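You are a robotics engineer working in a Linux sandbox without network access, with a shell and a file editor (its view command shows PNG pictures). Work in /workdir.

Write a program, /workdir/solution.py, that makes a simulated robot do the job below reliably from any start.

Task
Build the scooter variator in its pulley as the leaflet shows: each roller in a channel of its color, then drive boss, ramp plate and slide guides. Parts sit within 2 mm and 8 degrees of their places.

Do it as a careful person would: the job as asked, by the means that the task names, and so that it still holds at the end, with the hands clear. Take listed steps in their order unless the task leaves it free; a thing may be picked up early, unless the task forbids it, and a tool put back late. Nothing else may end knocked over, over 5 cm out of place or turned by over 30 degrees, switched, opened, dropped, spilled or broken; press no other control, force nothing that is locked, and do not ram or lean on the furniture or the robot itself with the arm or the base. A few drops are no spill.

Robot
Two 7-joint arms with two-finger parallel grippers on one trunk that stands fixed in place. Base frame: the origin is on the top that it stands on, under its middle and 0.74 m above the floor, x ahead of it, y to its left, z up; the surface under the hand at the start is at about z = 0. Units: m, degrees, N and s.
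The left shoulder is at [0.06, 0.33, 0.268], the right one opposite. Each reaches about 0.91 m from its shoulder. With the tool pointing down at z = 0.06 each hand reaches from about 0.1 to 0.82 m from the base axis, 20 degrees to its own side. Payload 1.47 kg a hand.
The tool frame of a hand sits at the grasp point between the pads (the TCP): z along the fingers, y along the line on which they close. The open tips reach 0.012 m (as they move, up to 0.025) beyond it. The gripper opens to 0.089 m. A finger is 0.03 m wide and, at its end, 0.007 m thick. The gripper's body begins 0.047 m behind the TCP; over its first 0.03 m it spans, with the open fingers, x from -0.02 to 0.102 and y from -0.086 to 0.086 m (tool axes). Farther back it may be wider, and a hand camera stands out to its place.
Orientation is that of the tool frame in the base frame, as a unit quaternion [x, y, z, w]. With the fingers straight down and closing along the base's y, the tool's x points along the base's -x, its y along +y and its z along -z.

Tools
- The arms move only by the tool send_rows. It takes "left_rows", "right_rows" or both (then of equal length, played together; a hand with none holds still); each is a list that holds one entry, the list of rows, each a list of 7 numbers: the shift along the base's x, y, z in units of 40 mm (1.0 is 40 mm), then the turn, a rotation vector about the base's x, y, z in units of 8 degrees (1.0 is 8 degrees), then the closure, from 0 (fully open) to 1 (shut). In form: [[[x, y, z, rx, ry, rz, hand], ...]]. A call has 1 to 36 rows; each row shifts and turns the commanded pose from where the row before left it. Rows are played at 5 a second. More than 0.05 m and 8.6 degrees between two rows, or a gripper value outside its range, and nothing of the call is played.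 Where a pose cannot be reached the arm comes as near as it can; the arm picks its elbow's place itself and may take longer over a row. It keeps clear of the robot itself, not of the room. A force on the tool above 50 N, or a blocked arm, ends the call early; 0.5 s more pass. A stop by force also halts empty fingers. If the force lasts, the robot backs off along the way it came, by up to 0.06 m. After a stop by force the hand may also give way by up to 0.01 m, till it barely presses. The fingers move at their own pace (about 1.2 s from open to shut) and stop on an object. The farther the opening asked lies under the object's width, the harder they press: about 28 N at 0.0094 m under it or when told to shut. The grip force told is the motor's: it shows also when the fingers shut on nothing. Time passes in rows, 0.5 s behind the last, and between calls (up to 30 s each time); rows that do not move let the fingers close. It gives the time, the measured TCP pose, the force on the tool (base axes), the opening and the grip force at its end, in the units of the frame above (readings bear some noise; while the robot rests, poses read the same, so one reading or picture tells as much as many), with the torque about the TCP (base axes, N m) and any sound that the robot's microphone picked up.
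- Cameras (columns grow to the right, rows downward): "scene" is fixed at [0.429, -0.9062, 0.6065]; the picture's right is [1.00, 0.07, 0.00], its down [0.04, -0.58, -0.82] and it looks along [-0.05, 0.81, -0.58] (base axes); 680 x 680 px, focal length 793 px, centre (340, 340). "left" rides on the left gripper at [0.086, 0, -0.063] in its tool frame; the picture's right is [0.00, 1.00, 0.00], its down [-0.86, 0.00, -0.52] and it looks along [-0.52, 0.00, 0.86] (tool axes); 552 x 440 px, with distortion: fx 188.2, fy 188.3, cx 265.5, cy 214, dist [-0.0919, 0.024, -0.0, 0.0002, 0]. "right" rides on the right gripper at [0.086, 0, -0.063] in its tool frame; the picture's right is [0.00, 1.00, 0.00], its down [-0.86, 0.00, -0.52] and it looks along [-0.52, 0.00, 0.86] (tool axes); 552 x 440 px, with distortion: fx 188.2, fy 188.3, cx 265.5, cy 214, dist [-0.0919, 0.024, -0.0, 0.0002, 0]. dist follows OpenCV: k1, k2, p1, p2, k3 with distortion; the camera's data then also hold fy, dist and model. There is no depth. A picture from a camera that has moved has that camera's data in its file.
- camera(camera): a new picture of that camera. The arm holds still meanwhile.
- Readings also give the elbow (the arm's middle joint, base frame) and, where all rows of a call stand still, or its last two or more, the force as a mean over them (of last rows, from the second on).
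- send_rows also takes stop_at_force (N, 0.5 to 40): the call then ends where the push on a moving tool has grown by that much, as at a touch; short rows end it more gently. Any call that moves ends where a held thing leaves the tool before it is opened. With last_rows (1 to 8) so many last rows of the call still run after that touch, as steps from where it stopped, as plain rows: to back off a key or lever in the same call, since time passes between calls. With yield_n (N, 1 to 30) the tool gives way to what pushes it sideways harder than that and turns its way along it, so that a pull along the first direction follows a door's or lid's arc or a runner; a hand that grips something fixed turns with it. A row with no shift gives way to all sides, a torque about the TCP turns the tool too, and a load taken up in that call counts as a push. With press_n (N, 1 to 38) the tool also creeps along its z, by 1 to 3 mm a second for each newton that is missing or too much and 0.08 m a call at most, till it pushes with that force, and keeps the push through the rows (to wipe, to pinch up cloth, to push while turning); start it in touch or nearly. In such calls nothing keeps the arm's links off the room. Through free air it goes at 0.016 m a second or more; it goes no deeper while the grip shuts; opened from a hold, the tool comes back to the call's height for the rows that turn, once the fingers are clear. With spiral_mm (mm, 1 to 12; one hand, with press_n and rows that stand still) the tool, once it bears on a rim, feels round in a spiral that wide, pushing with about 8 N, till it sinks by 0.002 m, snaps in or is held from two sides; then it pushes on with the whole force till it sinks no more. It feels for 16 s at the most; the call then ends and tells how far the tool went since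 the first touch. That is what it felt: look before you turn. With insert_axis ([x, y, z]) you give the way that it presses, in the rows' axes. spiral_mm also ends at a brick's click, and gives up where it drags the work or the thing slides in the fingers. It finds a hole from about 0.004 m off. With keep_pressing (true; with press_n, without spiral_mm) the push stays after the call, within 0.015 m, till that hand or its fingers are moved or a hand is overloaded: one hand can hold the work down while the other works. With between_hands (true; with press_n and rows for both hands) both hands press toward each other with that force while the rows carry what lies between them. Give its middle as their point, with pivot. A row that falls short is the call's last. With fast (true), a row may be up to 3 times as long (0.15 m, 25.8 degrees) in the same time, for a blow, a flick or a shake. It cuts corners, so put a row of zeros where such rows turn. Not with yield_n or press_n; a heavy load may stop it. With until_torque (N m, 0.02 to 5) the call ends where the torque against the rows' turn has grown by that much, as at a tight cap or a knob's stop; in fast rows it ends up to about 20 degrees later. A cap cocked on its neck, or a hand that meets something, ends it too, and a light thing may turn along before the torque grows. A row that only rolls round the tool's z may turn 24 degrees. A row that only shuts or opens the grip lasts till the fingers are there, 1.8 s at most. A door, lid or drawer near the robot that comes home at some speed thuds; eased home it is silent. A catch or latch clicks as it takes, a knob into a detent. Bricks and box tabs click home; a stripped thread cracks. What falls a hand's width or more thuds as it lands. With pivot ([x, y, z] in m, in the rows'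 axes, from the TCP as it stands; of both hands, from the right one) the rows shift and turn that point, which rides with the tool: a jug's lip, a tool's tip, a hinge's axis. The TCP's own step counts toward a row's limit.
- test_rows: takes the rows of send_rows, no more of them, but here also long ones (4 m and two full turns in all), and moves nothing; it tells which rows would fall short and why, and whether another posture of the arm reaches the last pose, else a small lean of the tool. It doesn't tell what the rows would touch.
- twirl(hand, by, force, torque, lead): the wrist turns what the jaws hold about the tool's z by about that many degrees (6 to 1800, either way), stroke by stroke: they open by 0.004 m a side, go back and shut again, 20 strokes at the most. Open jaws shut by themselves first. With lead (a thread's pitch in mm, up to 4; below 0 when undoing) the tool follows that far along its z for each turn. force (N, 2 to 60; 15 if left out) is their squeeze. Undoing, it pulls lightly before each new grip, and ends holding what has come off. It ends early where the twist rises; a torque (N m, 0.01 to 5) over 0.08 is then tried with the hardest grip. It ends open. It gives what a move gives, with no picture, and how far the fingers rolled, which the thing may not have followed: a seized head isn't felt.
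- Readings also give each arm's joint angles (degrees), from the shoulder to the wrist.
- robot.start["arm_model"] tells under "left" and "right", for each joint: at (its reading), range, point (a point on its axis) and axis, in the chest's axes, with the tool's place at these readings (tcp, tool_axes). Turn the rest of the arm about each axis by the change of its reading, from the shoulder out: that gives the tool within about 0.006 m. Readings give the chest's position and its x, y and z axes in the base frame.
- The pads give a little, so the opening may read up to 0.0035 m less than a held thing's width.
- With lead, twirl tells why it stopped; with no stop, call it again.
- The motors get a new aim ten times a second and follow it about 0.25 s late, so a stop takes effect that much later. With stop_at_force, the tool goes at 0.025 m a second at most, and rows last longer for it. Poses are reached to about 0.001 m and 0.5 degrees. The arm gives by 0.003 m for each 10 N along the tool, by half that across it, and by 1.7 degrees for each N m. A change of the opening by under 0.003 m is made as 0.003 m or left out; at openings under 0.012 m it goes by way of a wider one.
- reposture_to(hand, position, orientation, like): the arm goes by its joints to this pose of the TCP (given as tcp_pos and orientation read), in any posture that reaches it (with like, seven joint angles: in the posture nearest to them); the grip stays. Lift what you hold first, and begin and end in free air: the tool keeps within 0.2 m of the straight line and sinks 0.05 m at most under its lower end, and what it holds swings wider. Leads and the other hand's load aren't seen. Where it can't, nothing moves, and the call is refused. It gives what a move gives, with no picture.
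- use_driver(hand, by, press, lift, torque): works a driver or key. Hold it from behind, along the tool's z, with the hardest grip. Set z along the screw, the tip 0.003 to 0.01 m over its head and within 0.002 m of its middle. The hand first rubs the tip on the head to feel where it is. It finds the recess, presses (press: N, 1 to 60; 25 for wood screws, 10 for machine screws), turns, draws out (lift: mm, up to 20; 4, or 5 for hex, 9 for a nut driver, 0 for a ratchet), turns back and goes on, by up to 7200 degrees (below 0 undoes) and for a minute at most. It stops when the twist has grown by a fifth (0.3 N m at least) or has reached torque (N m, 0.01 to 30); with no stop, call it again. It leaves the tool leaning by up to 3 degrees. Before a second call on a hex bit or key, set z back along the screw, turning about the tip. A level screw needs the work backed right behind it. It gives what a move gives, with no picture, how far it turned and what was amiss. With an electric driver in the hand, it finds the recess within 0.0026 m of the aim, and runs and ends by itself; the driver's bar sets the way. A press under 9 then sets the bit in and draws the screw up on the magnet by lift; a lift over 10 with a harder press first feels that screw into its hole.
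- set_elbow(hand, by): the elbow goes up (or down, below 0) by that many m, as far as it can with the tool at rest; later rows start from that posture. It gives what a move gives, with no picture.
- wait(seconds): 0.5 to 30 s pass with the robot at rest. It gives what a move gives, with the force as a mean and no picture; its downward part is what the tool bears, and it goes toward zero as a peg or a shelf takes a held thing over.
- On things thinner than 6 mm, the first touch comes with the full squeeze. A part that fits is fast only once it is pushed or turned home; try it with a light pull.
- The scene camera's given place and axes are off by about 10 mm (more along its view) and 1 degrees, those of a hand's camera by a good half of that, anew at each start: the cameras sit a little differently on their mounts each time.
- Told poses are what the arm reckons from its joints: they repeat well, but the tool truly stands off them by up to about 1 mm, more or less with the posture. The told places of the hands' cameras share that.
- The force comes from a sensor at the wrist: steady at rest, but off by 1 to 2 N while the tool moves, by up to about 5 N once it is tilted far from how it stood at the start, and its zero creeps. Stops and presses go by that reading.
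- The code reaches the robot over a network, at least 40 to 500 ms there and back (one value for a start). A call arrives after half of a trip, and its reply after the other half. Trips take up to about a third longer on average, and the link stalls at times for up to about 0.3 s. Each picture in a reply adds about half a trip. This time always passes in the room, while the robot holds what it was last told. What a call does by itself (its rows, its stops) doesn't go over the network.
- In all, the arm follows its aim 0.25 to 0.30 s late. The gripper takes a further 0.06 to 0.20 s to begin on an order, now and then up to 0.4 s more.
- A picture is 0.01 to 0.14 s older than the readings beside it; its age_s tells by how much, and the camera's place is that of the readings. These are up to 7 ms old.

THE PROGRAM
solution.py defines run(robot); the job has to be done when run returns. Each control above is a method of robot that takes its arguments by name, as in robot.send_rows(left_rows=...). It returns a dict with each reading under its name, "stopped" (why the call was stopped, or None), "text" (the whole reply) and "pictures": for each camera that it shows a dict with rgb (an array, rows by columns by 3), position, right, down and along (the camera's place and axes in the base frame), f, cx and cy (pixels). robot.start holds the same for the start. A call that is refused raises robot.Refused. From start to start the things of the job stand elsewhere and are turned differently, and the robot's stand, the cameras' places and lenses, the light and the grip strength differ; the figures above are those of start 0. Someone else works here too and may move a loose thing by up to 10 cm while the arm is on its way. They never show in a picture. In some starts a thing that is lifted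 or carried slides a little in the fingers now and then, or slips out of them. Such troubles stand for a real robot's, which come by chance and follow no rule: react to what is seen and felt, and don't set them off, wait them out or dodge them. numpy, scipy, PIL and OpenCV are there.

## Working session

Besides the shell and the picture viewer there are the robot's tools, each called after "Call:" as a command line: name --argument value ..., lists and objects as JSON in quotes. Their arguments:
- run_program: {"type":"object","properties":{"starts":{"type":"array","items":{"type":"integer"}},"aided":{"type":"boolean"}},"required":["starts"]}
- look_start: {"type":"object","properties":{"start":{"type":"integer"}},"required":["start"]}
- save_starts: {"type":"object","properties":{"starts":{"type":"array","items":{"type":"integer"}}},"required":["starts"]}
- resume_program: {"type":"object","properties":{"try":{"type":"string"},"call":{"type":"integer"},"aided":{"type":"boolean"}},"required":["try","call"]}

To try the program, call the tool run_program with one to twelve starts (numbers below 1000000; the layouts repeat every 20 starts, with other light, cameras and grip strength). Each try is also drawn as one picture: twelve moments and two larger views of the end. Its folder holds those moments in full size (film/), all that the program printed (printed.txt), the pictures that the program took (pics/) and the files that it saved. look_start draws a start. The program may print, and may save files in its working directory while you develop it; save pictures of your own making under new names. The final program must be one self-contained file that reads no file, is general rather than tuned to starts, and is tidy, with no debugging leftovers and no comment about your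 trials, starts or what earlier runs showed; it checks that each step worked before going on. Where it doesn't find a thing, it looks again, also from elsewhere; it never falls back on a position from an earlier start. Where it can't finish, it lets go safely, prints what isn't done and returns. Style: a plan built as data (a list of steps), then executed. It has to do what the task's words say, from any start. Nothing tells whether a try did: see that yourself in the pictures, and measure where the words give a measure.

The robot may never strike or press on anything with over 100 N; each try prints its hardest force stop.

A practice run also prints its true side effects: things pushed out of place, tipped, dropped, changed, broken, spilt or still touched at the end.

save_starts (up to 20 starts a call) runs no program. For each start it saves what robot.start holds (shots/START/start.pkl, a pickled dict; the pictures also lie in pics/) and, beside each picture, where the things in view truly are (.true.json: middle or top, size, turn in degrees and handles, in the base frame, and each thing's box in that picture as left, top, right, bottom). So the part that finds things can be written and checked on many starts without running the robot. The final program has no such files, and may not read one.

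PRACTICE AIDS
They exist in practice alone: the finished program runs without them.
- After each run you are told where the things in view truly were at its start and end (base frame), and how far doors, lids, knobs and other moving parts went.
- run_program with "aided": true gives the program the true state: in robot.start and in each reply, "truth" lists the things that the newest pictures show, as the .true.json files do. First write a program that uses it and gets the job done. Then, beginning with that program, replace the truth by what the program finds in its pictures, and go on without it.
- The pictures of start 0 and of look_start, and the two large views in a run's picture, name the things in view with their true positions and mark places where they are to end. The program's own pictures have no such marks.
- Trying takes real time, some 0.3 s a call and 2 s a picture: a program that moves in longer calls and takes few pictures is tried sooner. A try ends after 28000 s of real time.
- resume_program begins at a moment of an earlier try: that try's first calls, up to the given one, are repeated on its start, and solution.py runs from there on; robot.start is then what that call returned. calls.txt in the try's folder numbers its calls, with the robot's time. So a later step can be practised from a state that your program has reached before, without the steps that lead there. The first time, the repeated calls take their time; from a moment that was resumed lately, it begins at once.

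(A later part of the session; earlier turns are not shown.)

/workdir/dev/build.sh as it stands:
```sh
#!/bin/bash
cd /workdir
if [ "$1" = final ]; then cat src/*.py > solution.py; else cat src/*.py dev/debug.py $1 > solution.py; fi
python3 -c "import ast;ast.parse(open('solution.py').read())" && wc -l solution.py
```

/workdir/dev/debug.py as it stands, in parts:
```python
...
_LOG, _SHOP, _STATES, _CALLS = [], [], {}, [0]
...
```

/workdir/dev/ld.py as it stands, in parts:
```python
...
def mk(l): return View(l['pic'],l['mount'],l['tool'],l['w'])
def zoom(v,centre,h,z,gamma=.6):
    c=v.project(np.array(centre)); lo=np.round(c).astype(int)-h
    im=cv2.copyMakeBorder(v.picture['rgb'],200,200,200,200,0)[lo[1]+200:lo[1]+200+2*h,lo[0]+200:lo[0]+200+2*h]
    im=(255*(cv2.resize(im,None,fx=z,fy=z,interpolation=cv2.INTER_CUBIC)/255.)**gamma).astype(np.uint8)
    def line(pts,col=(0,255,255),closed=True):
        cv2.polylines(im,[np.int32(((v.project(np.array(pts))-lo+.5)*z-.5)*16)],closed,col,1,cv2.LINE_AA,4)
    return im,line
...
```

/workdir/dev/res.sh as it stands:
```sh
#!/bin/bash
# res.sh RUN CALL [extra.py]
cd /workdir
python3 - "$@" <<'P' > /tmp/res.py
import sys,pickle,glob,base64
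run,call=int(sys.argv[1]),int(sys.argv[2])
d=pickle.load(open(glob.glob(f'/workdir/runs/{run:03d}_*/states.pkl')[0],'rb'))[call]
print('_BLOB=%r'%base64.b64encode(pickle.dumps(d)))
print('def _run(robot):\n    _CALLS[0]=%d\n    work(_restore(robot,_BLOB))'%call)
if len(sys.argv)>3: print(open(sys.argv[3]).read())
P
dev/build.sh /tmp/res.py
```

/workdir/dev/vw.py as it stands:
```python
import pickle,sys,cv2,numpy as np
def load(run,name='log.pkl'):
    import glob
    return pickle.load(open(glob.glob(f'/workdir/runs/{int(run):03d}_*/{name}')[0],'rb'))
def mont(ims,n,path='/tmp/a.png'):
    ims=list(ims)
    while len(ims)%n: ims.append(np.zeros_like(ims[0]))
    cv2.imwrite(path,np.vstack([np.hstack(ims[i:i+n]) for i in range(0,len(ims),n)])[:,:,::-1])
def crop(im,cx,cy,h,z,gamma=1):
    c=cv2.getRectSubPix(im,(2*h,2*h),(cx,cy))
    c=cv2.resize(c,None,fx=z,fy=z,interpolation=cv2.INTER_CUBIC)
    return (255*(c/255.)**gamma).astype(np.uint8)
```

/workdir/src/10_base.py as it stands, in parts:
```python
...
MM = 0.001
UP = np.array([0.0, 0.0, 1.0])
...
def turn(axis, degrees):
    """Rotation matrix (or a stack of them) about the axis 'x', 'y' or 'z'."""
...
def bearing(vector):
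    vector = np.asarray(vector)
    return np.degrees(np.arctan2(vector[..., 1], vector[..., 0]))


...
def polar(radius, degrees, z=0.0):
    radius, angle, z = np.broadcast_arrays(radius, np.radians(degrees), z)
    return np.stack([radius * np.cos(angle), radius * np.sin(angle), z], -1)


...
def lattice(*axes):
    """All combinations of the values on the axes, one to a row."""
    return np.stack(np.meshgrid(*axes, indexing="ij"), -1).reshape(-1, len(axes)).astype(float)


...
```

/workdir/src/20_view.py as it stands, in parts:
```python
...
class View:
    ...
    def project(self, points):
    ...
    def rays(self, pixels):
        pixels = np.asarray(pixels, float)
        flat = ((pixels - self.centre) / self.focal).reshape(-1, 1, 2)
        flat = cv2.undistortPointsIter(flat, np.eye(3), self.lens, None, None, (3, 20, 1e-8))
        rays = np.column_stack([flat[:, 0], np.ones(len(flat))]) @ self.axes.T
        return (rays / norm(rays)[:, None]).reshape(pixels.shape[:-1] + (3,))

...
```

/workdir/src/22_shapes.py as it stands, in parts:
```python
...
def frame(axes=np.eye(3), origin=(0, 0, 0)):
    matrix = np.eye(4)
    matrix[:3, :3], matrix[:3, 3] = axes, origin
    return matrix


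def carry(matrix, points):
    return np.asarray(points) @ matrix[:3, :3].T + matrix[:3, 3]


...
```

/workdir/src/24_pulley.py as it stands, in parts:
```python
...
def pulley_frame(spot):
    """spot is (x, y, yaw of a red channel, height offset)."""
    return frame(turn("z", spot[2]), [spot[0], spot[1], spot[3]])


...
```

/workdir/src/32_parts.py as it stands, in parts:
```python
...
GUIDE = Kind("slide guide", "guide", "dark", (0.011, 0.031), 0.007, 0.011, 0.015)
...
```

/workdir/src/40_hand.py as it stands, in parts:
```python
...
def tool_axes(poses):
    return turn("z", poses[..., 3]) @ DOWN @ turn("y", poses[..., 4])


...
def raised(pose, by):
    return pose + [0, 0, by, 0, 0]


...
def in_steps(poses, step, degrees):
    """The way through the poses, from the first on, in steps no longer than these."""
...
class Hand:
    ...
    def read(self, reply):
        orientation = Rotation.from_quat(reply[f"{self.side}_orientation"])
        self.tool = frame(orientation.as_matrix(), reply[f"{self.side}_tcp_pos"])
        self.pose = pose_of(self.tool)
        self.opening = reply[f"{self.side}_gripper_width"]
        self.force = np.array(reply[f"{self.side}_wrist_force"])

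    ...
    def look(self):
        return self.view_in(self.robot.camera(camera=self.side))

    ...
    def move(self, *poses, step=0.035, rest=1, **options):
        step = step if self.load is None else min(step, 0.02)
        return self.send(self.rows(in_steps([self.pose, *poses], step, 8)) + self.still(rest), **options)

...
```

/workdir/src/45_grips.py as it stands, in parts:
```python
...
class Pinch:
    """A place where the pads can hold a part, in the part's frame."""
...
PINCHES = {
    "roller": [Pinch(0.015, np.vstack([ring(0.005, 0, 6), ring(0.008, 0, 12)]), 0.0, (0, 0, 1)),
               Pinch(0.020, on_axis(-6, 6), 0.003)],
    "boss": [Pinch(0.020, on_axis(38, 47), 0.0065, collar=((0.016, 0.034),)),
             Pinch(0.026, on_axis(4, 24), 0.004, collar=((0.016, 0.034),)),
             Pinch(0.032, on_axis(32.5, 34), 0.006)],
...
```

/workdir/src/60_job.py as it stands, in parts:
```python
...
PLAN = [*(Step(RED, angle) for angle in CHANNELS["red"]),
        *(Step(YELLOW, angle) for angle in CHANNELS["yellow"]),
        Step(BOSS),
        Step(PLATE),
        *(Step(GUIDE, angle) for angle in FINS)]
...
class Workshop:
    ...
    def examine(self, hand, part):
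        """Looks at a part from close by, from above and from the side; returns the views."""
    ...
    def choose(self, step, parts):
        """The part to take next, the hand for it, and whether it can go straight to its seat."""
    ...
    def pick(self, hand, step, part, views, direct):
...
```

Call:
resume_program --try "015_start10" --call 265 --aided true

```text
start 10: the program ran to its end; ended at 448 s after 34 calls; force stops 0; side effects: va guide0 is still touched; picture: runs/017_start10/film.png
truly, at the start (base frame, m): red roller middle [0.316, 0.417, 0.02], turned -106.0 degrees; yellow roller middle [0.302, 0.367, 0.02], turned -106.0 degrees; red roller middle [0.287, 0.317, 0.02], turned -106.0 degrees; yellow roller middle [0.368, 0.402, 0.02], turned -106.0 degrees; red roller middle [0.354, 0.352, 0.02], turned -106.0 degrees; yellow roller middle [0.339, 0.302, 0.02], turned -106.0 degrees; drive boss middle [0.421, 0.181, 0.025], turned 178.0 degrees; ramp plate middle [0.385, -0.177, 0.01], turned 11.0 degrees; slide guide middle [0.398, 0.046, 0.008], turned -16.0 degrees; slide guide middle [0.162, -0.129, 0.008], turned -151.0 degrees; slide guide middle [0.313, 0.028, 0.008], turned -66.0 degrees; roller rest middle [0.328, 0.359, 0.007], turned -106.0 degrees; variator pulley middle [0.305, 0.15, 0.035], turned -90.0 degrees; leaflet middle [0.617, 0.094, 0.133], turned -89.0 degrees
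truly, at the end (base frame, m): red roller middle [0.306, 0.12, 0.036], turned -89.0 degrees; red roller middle [0.33, 0.164, 0.036], turned -151.0 degrees; drive boss middle [0.306, 0.149, 0.041], turned 178.0 degrees; ramp plate middle [0.306, 0.149, 0.055], turned 27.0 degrees; slide guide middle [0.4, 0.199, 0.365], turned 57.0 degrees; slide guide middle [0.162, -0.129, 0.008], turned -151.0 degrees; slide guide middle [0.313, 0.028, 0.008], turned -66.0 degrees; variator pulley middle [0.305, 0.149, 0.035], turned -89.0 degrees; leaflet middle [0.617, 0.094, 0.133], turned -89.0 degrees; roller rest middle [0.328, 0.359, 0.007], turned -106.0 degrees
  choices [(np.float64(4.3), [0.4, 0.04], 'left', True), (np.float64(4.2), [0.31, 0.03], 'left', True), (np.float64(3.6), [0.4, 0.04], 'right', True)]
    [pic 0 look_down_on]
    [pic 1 examine]
    hypotheses [(0, 0.091), (0, 0.092), (0, 0.177), (1, 0.142), (1, 0.182), (5, 0.261), (5, 0.261), (1, 0.144)]
    tilted 3.3 0.085
  examined [400.9  45.6   5.9] 0.6 [399.6  45.8  -1. ] -15.7 up [0. 0. 1.] 0.091
    [pic 2 pick]
  again [-0.1  0.1 -1. ] -15.6 0.121 grasp [164.   0.] 0.017 0.031 0.67
  gripped 0.0167 [0.5 0.  0.4] [ 0.3 -0.5  0.8]
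[  0.4003       0.2012       0.3586     147.11753526   0.07748206] [[ 1.         -0.          0.         -0.00047297]
 [-0.         -1.          0.          0.        ]
 [ 0.          0.         -1.          0.0322692 ]
 [ 0.          0.          0.          1.        ]]
[   0.3479        0.1187        0.2441     -122.48128991   90.14909633]
[   0.3481        0.1184        0.244      -122.55886148   90.22666607] [  0.40701941   0.21094202   0.244      237.31944526  90.        ]
[  0.3997       0.2001       0.3576     147.11753526   0.07748206]
    [pic 3 work]
[  0.4002       0.1999       0.3582     177.36483504   0.00790285]
    [pic 4 work]
[   0.4001        0.1995        0.3587     -152.81664355    0.08078837]
    [pic 5 work]
[   0.4001        0.1998        0.3578     -122.35837652    0.10041237]
    [pic 6 work]
[  0.4006       0.1997       0.3573     -77.65970578   0.07185118]
    [pic 7 work]
    [pic 8 work]
    [pic 9 work]
```

```bash
cd /workdir; python3 - <<'P'
exec(open('/workdir/dev/ld.py').read())
L=load(17)
ims=[]
for i in range(3,10):
    v=mk(L[i]); g=carry(L[i]['ltool'],[0,0,0.026])
    im,line=zoom(v,g,22,8,0.5); cv2.putText(im,f"{i}",(5,20),0,0.7,(255,0,255),2); ims.append(im)
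ims.append(cv2.resize(L[3]['pic']['rgb'],(352,352)))
mont(ims,4)
P
tail -22 runs/017_start10/calls.txt | cut -c1-200
```

```text
278 411.3 s send_rows
279 413.0 s send_rows
280 414.5 s send_rows
281 416.2 s send_rows
282 418.8 s send_rows
283 421.5 s send_rows
284 427.5 s reposture_to
285 428.4 s send_rows
286 429.9 s send_rows
287 430.0 s camera
288 432.1 s send_rows
289 432.2 s camera
290 434.4 s send_rows
291 434.5 s camera
292 436.6 s send_rows
293 436.8 s camera
294 439.3 s send_rows
295 439.4 s camera
296 444.1 s send_rows
297 444.3 s camera
298 448.0 s send_rows
299 448.1 s camera
```

View /tmp/a.png

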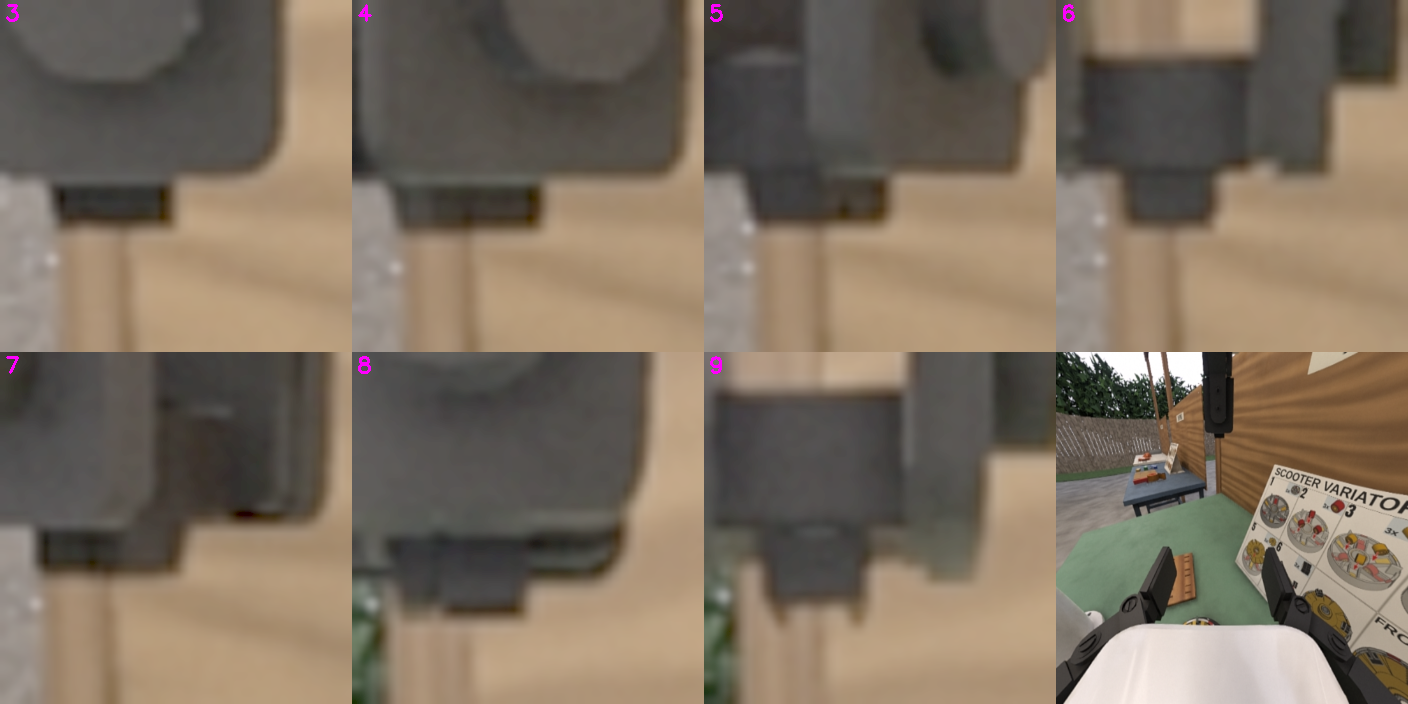

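```bash
cd /workdir; cat > /tmp/x.py <<'P'
def work(shop):
    left,right=shop.hands
    step=PLAN[8]
    g=PINCHES['guide'][0]; PINCHES['guide'][0]=Pinch(g.width,g.face,-0.0002+0.0,g.line)
    part,hand,direct=shop.choose(step,[p for p in shop.parts if p.kind is GUIDE])
    views=shop.examine(hand,part); shop.pick(hand,step,part,views,True)
    G=np.array([0.40,0.2,0.33]); d=polar(1,bearing(G-right.shoulder)); h=bearing(d)
    left.move(raised(left.pose,0.18)); left.move(np.r_[G+[0,0,0.032],h-270,0])
    print(left.pose,left.load.where)
    def rp(dist,dz=0): return np.r_[G-dist*d+0.063*d-0.086*UP+dz*UP,h+180,90]
    p=rp(0.16); q=Rotation.from_matrix(tool_axes(p)).as_quat()
    r=shop.robot.reposture_to(hand='right',position=p[:3].tolist(),orientation=q.tolist()); right.read(r); print(right.pose)
    rows=right.rows(in_steps([right.pose,rp(0.05)],0.015,8))
    print(shop.robot.test_rows(right_rows=[rows])['text'])
    rows=left.rows(in_steps([left.pose,np.r_[G+[0,0,0.032]-0.11*d,h-270,0]],0.01,8))
    print(shop.robot.test_rows(left_rows=[rows])['text'])
    r=shop.robot.send_rows(left_rows=[rows]); print(r['text'][:600]); left.read(r)
    P=left.pose.copy()
    for k,(a,dz) in enumerate(((0,0),(0,0.01),(0,0.03),(-45,0.02),(-90,0),(-90,0.03),(-135,0.02),(60,0.02),(90,0.0),(90,0.03))):
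        left.move(np.r_[P[:3]+dz*UP,h-270-a,0],rest=3); print(left.pose)
        right.look(); _LOG[-1]['ltool']=left.tool; _LOG[-1]['lload']=left.load.where
P
dev/res.sh 15 265 /tmp/x.py
```

```text
1468 solution.py
```

Call:
resume_program --try "015_start10" --call 265 --aided true

```text
start 10: the program ran to its end; ended at 452 s after 42 calls; force stops 0; side effects: va guide0 is still touched; picture: runs/018_start10/film.png
truly, at the start (base frame, m): red roller middle [0.316, 0.417, 0.02], turned -106.0 degrees; yellow roller middle [0.302, 0.367, 0.02], turned -106.0 degrees; red roller middle [0.287, 0.317, 0.02], turned -106.0 degrees; yellow roller middle [0.368, 0.402, 0.02], turned -106.0 degrees; red roller middle [0.354, 0.352, 0.02], turned -106.0 degrees; yellow roller middle [0.339, 0.302, 0.02], turned -106.0 degrees; drive boss middle [0.421, 0.181, 0.025], turned 178.0 degrees; ramp plate middle [0.385, -0.177, 0.01], turned 11.0 degrees; slide guide middle [0.398, 0.046, 0.008], turned -16.0 degrees; slide guide middle [0.162, -0.129, 0.008], turned -151.0 degrees; slide guide middle [0.313, 0.028, 0.008], turned -66.0 degrees; roller rest middle [0.328, 0.359, 0.007], turned -106.0 degrees; variator pulley middle [0.305, 0.15, 0.035], turned -90.0 degrees; leaflet middle [0.617, 0.094, 0.133], turned -89.0 degrees
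truly, at the end (base frame, m): red roller middle [0.306, 0.12, 0.036], turned -89.0 degrees; red roller middle [0.33, 0.164, 0.036], turned -151.0 degrees; drive boss middle [0.306, 0.149, 0.041], turned 178.0 degrees; ramp plate middle [0.306, 0.149, 0.055], turned 27.0 degrees; slide guide middle [0.341, 0.106, 0.353], turned -147.0 degrees; slide guide middle [0.162, -0.129, 0.008], turned -151.0 degrees; variator pulley middle [0.305, 0.149, 0.035], turned -89.0 degrees; leaflet middle [0.617, 0.094, 0.133], turned -89.0 degrees; roller rest middle [0.328, 0.359, 0.007], turned -106.0 degrees
eft', True), (np.float64(3.7), [0.31, 0.03], 'left', True), (np.float64(3.1), [0.4, 0.04], 'right', True)]
    [pic 0 look_down_on]
    [pic 1 examine]
    hypotheses [(0, 0.092), (0, 0.093), (0, 0.182), (1, 0.138), (1, 0.186), (1, 0.139), (5, 0.262), (5, 0.263)]
    tilted 1.9 0.09
  examined [401.1  45.7   5.7] 0.6 [399.6  45.8  -1.2] -15.0 up [0. 0. 1.] 0.092
    [pic 2 pick]
  again [-0.1  0.2 -0.6] -15.1 0.131 grasp [165.   0.] 0.017 0.031 0.33
  gripped 0.0167 [-0.1 -0.1  0.6] [ 0.2 -0.4  0.7]
[  0.4006       0.2005       0.362      147.47962139  -0.11000789] [[ 1.         -0.          0.         -0.00002067]
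 [-0.         -1.          0.          0.        ]
 [ 0.          0.         -1.          0.03624755]
 [ 0.          0.          0.          1.        ]]
[   0.348         0.118         0.2436     -122.52028621   90.22001545]
right hand would fall short: row 1, 2, 3, 4, 5, 6, 7, 8 (row 1: the arm would meet the robot's body; short by 0.014 m and 0.0 degrees; another posture of the arm reaches the last pose)
every row is in reach
time: 430.5
left_tcp_pos: [0.3405, 0.1065, 0.3621]
left_orientation: [0.96, -0.28, -0.001, 0.001]
left_wrist_force: [0.4, -0.5, 0.5]
left_ft_torque: [0.07, 0.07, 0.01]
left_gripper_width: 0.0167
left_finger_force: 23.5
left_joint angles: [-10.4, -30.1, 35.8, 116.5, 17.1, 88.8, -11.3]
left_elbow: [-0.0431, 0.2798, 0.5431]
right_tcp_pos: [0.348, 0.1182, 0.244]
right_orientation: [0.619, 0.338, 0.621, -0.342]
right_wrist_force: [0.0, -0.1, -0.7]
right_ft_torque: [0.09, -0.08, 0.02]
right_gripper_width: 0.0887
right_finger_force: 0.1
right_joint angles: [-26.3, -66.7, 91.3, 149.9, -175.2, 54.4, -1
[  0.3406       0.1065       0.3621     147.00759029   0.01225753]
    [pic 3 work]
[  0.3407       0.1068       0.3717     147.47962139  -0.11000789]
    [pic 4 work]
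[  0.3403       0.107        0.3919     147.47962139  -0.11000789]
    [pic 5 work]
[   0.3405        0.106         0.3827     -167.82641635    0.32980622]
    [pic 6 work]
[   0.3408        0.1066        0.3624     -122.7701294     0.20115775]
    [pic 7 work]
[   0.3406        0.1067        0.3918     -122.77013603   -0.35660681]
    [pic 8 work]
[  0.3397       0.1061       0.3822     -77.65955184   0.0348377 ]
    [pic 9 work]
[ 0.3398      0.1062      0.3827     28.01645612  0.44485271]
    [pic 10 work]
[ 0.3404      0.1059      0.3792     32.63029003  0.07776439]
    [pic 11 work]
[ 0.3403      0.1059      0.3793     32.63029003  0.07776439]
    [pic 12 work]
```

```bash
cd /workdir; python3 - <<'P'
exec(open('/workdir/dev/ld.py').read())
L=load(18)
ims=[]
for i in range(3,12):
    v=mk(L[i]); g=carry(L[i]['ltool'],[0,0,0.030])
    im,line=zoom(v,g,60,4,0.5); cv2.putText(im,f"{i}",(5,20),0,0.7,(255,0,255),2); ims.append(im)
mont(ims,3)
P
```

```text
Traceback (most recent call last):
  File "<stdin>", line 6, in <module>
  File "<string>", line 17, in zoom
cv2.error: OpenCV(4.12.0) /io/opencv/modules/imgproc/src/resize.cpp:4208: error: (-215:Assertion failed) !ssize.empty() in function 'resize'
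```

View /tmp/a.png

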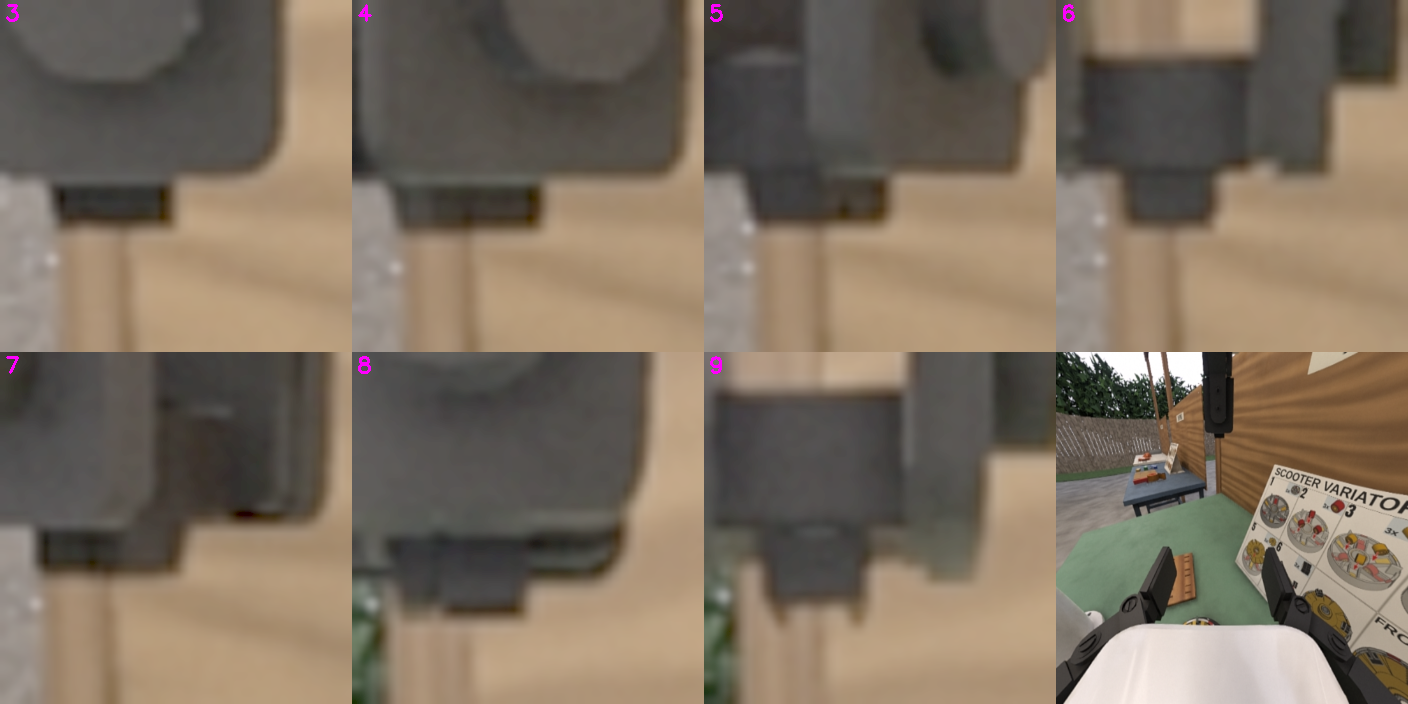

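```bash
cd /workdir; python3 - <<'P'
exec(open('/workdir/dev/ld.py').read())
L=load(18)
ims=[]
for i in range(3,12):
    im=(255*(cv2.resize(L[i]['pic']['rgb'][:150,190:340],None,fx=3.2,fy=3.2,interpolation=cv2.INTER_CUBIC)/255.)**.5).astype(np.uint8)
    cv2.putText(im,f"{i}",(5,20),0,0.7,(255,0,255),2); ims.append(im)
mont(ims,3)
P
```

```text
(no output)
```

View /tmp/a.png

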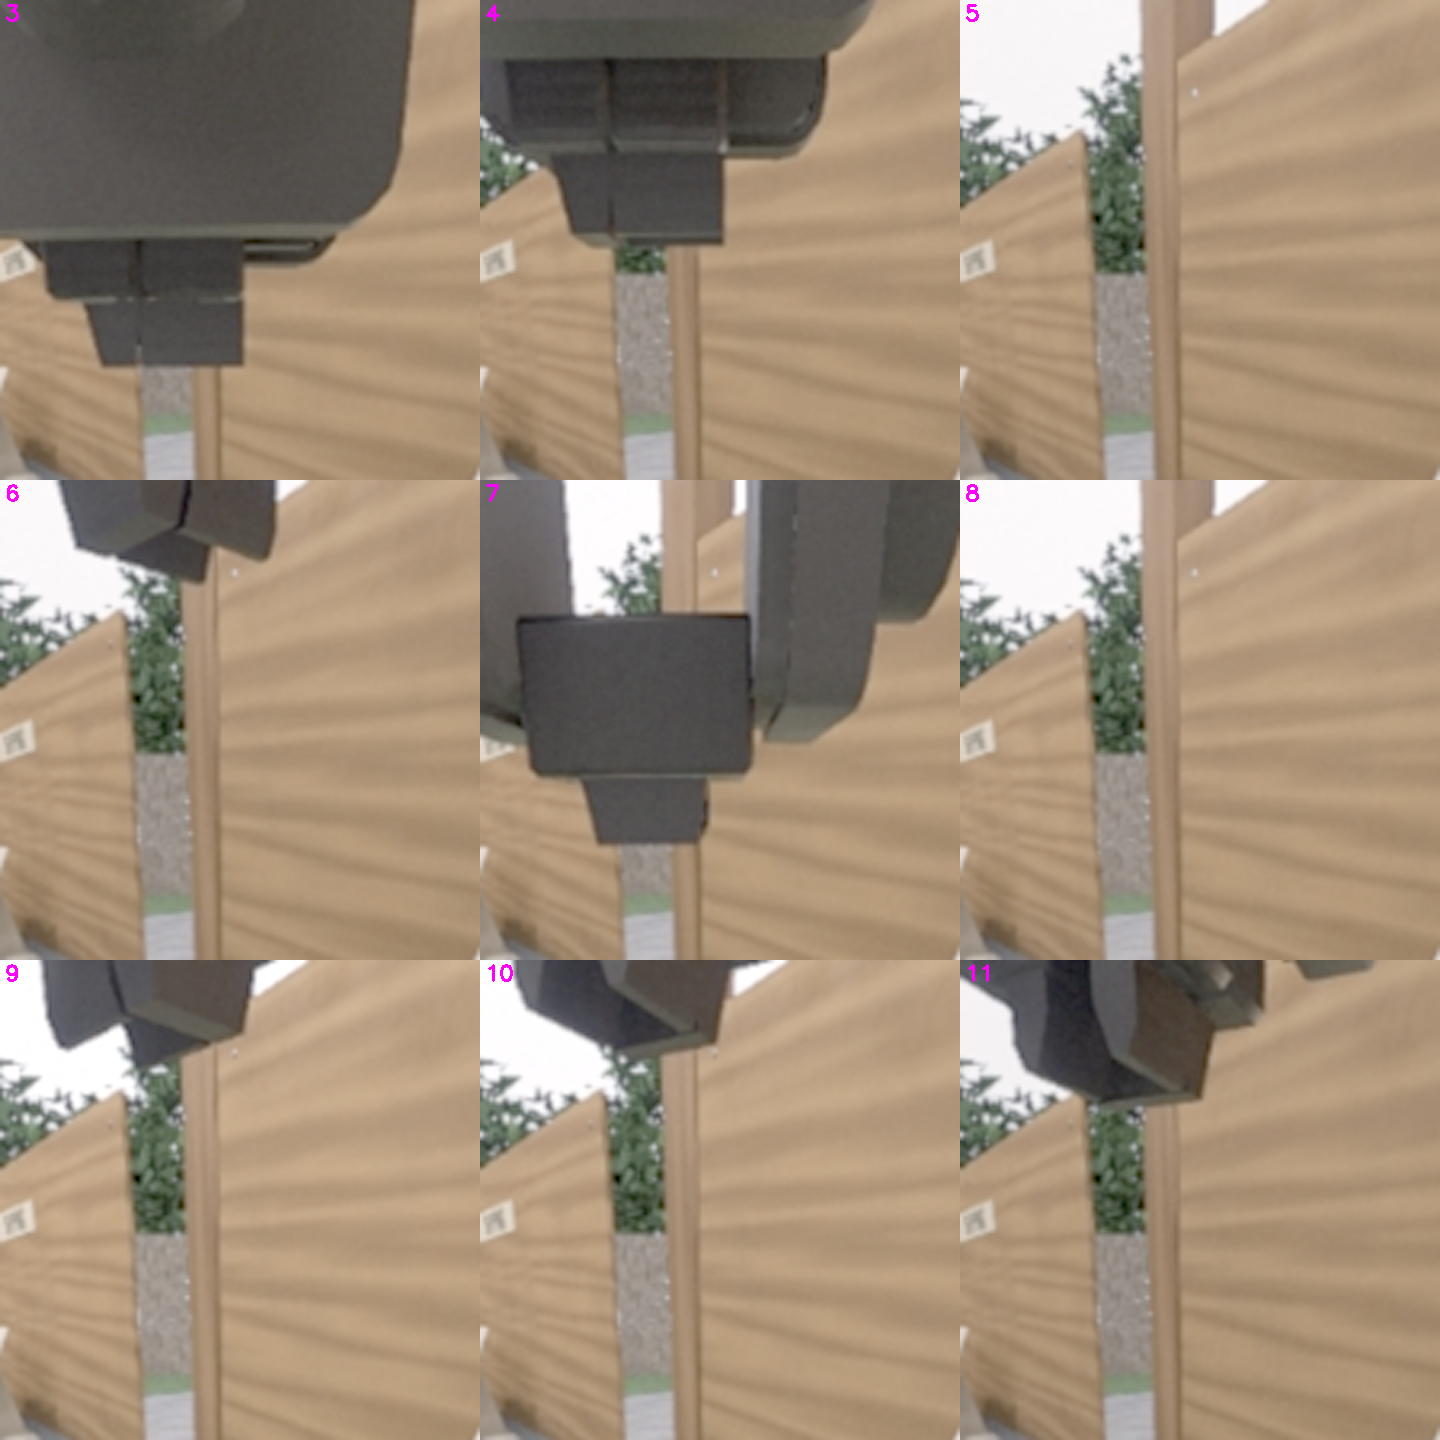

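```bash
cd /workdir; python3 - <<'P'
exec(open('/workdir/dev/ld.py').read())
L=load(18)
def px(x,y,col,row): return np.array([(x-480*col+.5)/3.2-.5+190,(y-480*row+.5)/3.2-.5])
def solve(i,col,row,axis,pts,depths,ref):
    v=mk(L[i]); W=L[i]['ltool']@L[i]['lload']; inv=np.linalg.inv(W)
    eye=carry(inv,v.position); 
    def bp(e):
        out={}
        for k,(x,y,dep) in pts.items():
            r=inv[:3,:3]@v.rays(px(x,y,col,row)); s=np.sign(eye[axis])
            t=(s*dep*MM-e[axis])/r[axis]; out[k]=(e+t*r)*1000
        return out
    f=lambda d: [ (bp(eye+d*MM)[k][a]-val) for k,a,val in ref(bp(eye))]
    d=least_squares(f,np.zeros(3)).x; print('eye',(eye*1000).round(1),d.round(1))
    for k,p in bp(eye+d*MM).items(): print('  ',k,p.round(2))
solve(3,0,0,1,dict(hb=(47,290,8.5),hf=(243,290,8.5),hsplit=(140,280,8.5),hbot=(200,299,8.5),ftop=(86,302,4.9),fbot=(102,365,4.2),fsplit=(139,360,4.2),ff=(243,365,4.2)),None,
   lambda o:[('hb',0,-7.5),('hf',0,7.5),('ff',2,0)])
solve(7,1,1,0,dict(tl=(517,618,7.5),tr=(750,618,7.5),bl=(532,770,7.5),br=(750,770,7.5),bot=(640,776,7.5),ftl=(582,779,5.6),ftr=(707,779,5.6),fbl=(598,843,4.7),fbr=(698,843,4.7)),None,
   lambda o:[('tl',1,8.5*np.sign(o['tl'][1]-o['tr'][1])),('tr',1,-8.5*np.sign(o['tl'][1]-o['tr'][1])),('fbl',2,0)])
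L=load(15)
ims=[]
for i in (46,45,44,40):
    v=mk(L[i]); p=L[i]['pulley']
    for c in range(3):
        F=pulley_frame(p)@frame(turn('z',30+120*c))
        # rectified at z=54.5 and 60
        for z in (0.0545,0.060):
            g=lattice(np.arange(-12,12,.1),np.arange(35,65,.1)); P=carry(F,np.column_stack([g[:,1]*MM,-g[:,0]*MM,np.full(len(g),z)]))
            q=v.project(P).reshape(240,300,2).astype(np.float32)
            if not (0<q[120,150,0]<552 and 0<q[120,150,1]<300): continue
            im=cv2.remap(v.picture['rgb'],q[...,0],q[...,1],cv2.INTER_CUBIC); im=(255*(im/255.)**.6).astype(np.uint8)
            for r in (40,45,50,55,60): cv2.line(im,(int((r-35)*10),0),(int((r-35)*10),240),(0,255,255),1)
            for y in (-5,0,5): cv2.line(im,(0,120+y*10),(30,120+y*10),(255,0,255),1)
            e=carry(np.linalg.inv(F),v.position)*1000
            cv2.putText(im,f"{i} {c} z{z*1000:.0f} eye {e.round()}",(2,12),0,0.42,(255,0,255),1); ims.append(im)
mont(ims,4)
P
```

```text
eye [  0.4 -50.2   4.2] [  7.5 -11.4  -1.5]
   hb [-7.5  -8.5   5.72]
   hf [ 7.5  -8.5   5.47]
   hsplit [-0.29 -8.5   6.22]
   hbot [ 4.22 -8.5   4.88]
   ftop [-5.42 -4.9   4.97]
   fbot [-4.74 -4.2   0.14]
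   fsplit [-1.49 -4.2   0.47]
   ff [ 7.46 -4.2   0.  ]
eye [-50.3  -0.    3.7] [-12.7  -6.7  -1.5]
   tl [-7.5   8.5  15.42]
   tr [-7.5  -8.5  15.14]
   bl [-7.5   8.73  5.61]
   br [-7.5  -8.65  5.33]
   bot [-7.5   0.1   4.98]
   ftl [-5.6   5.17  4.95]
   ftr [-5.6  -5.18  4.79]
   fbl [-4.7   4.45  0.  ]
   fbr [-4.7  -4.3  -0.12]
```

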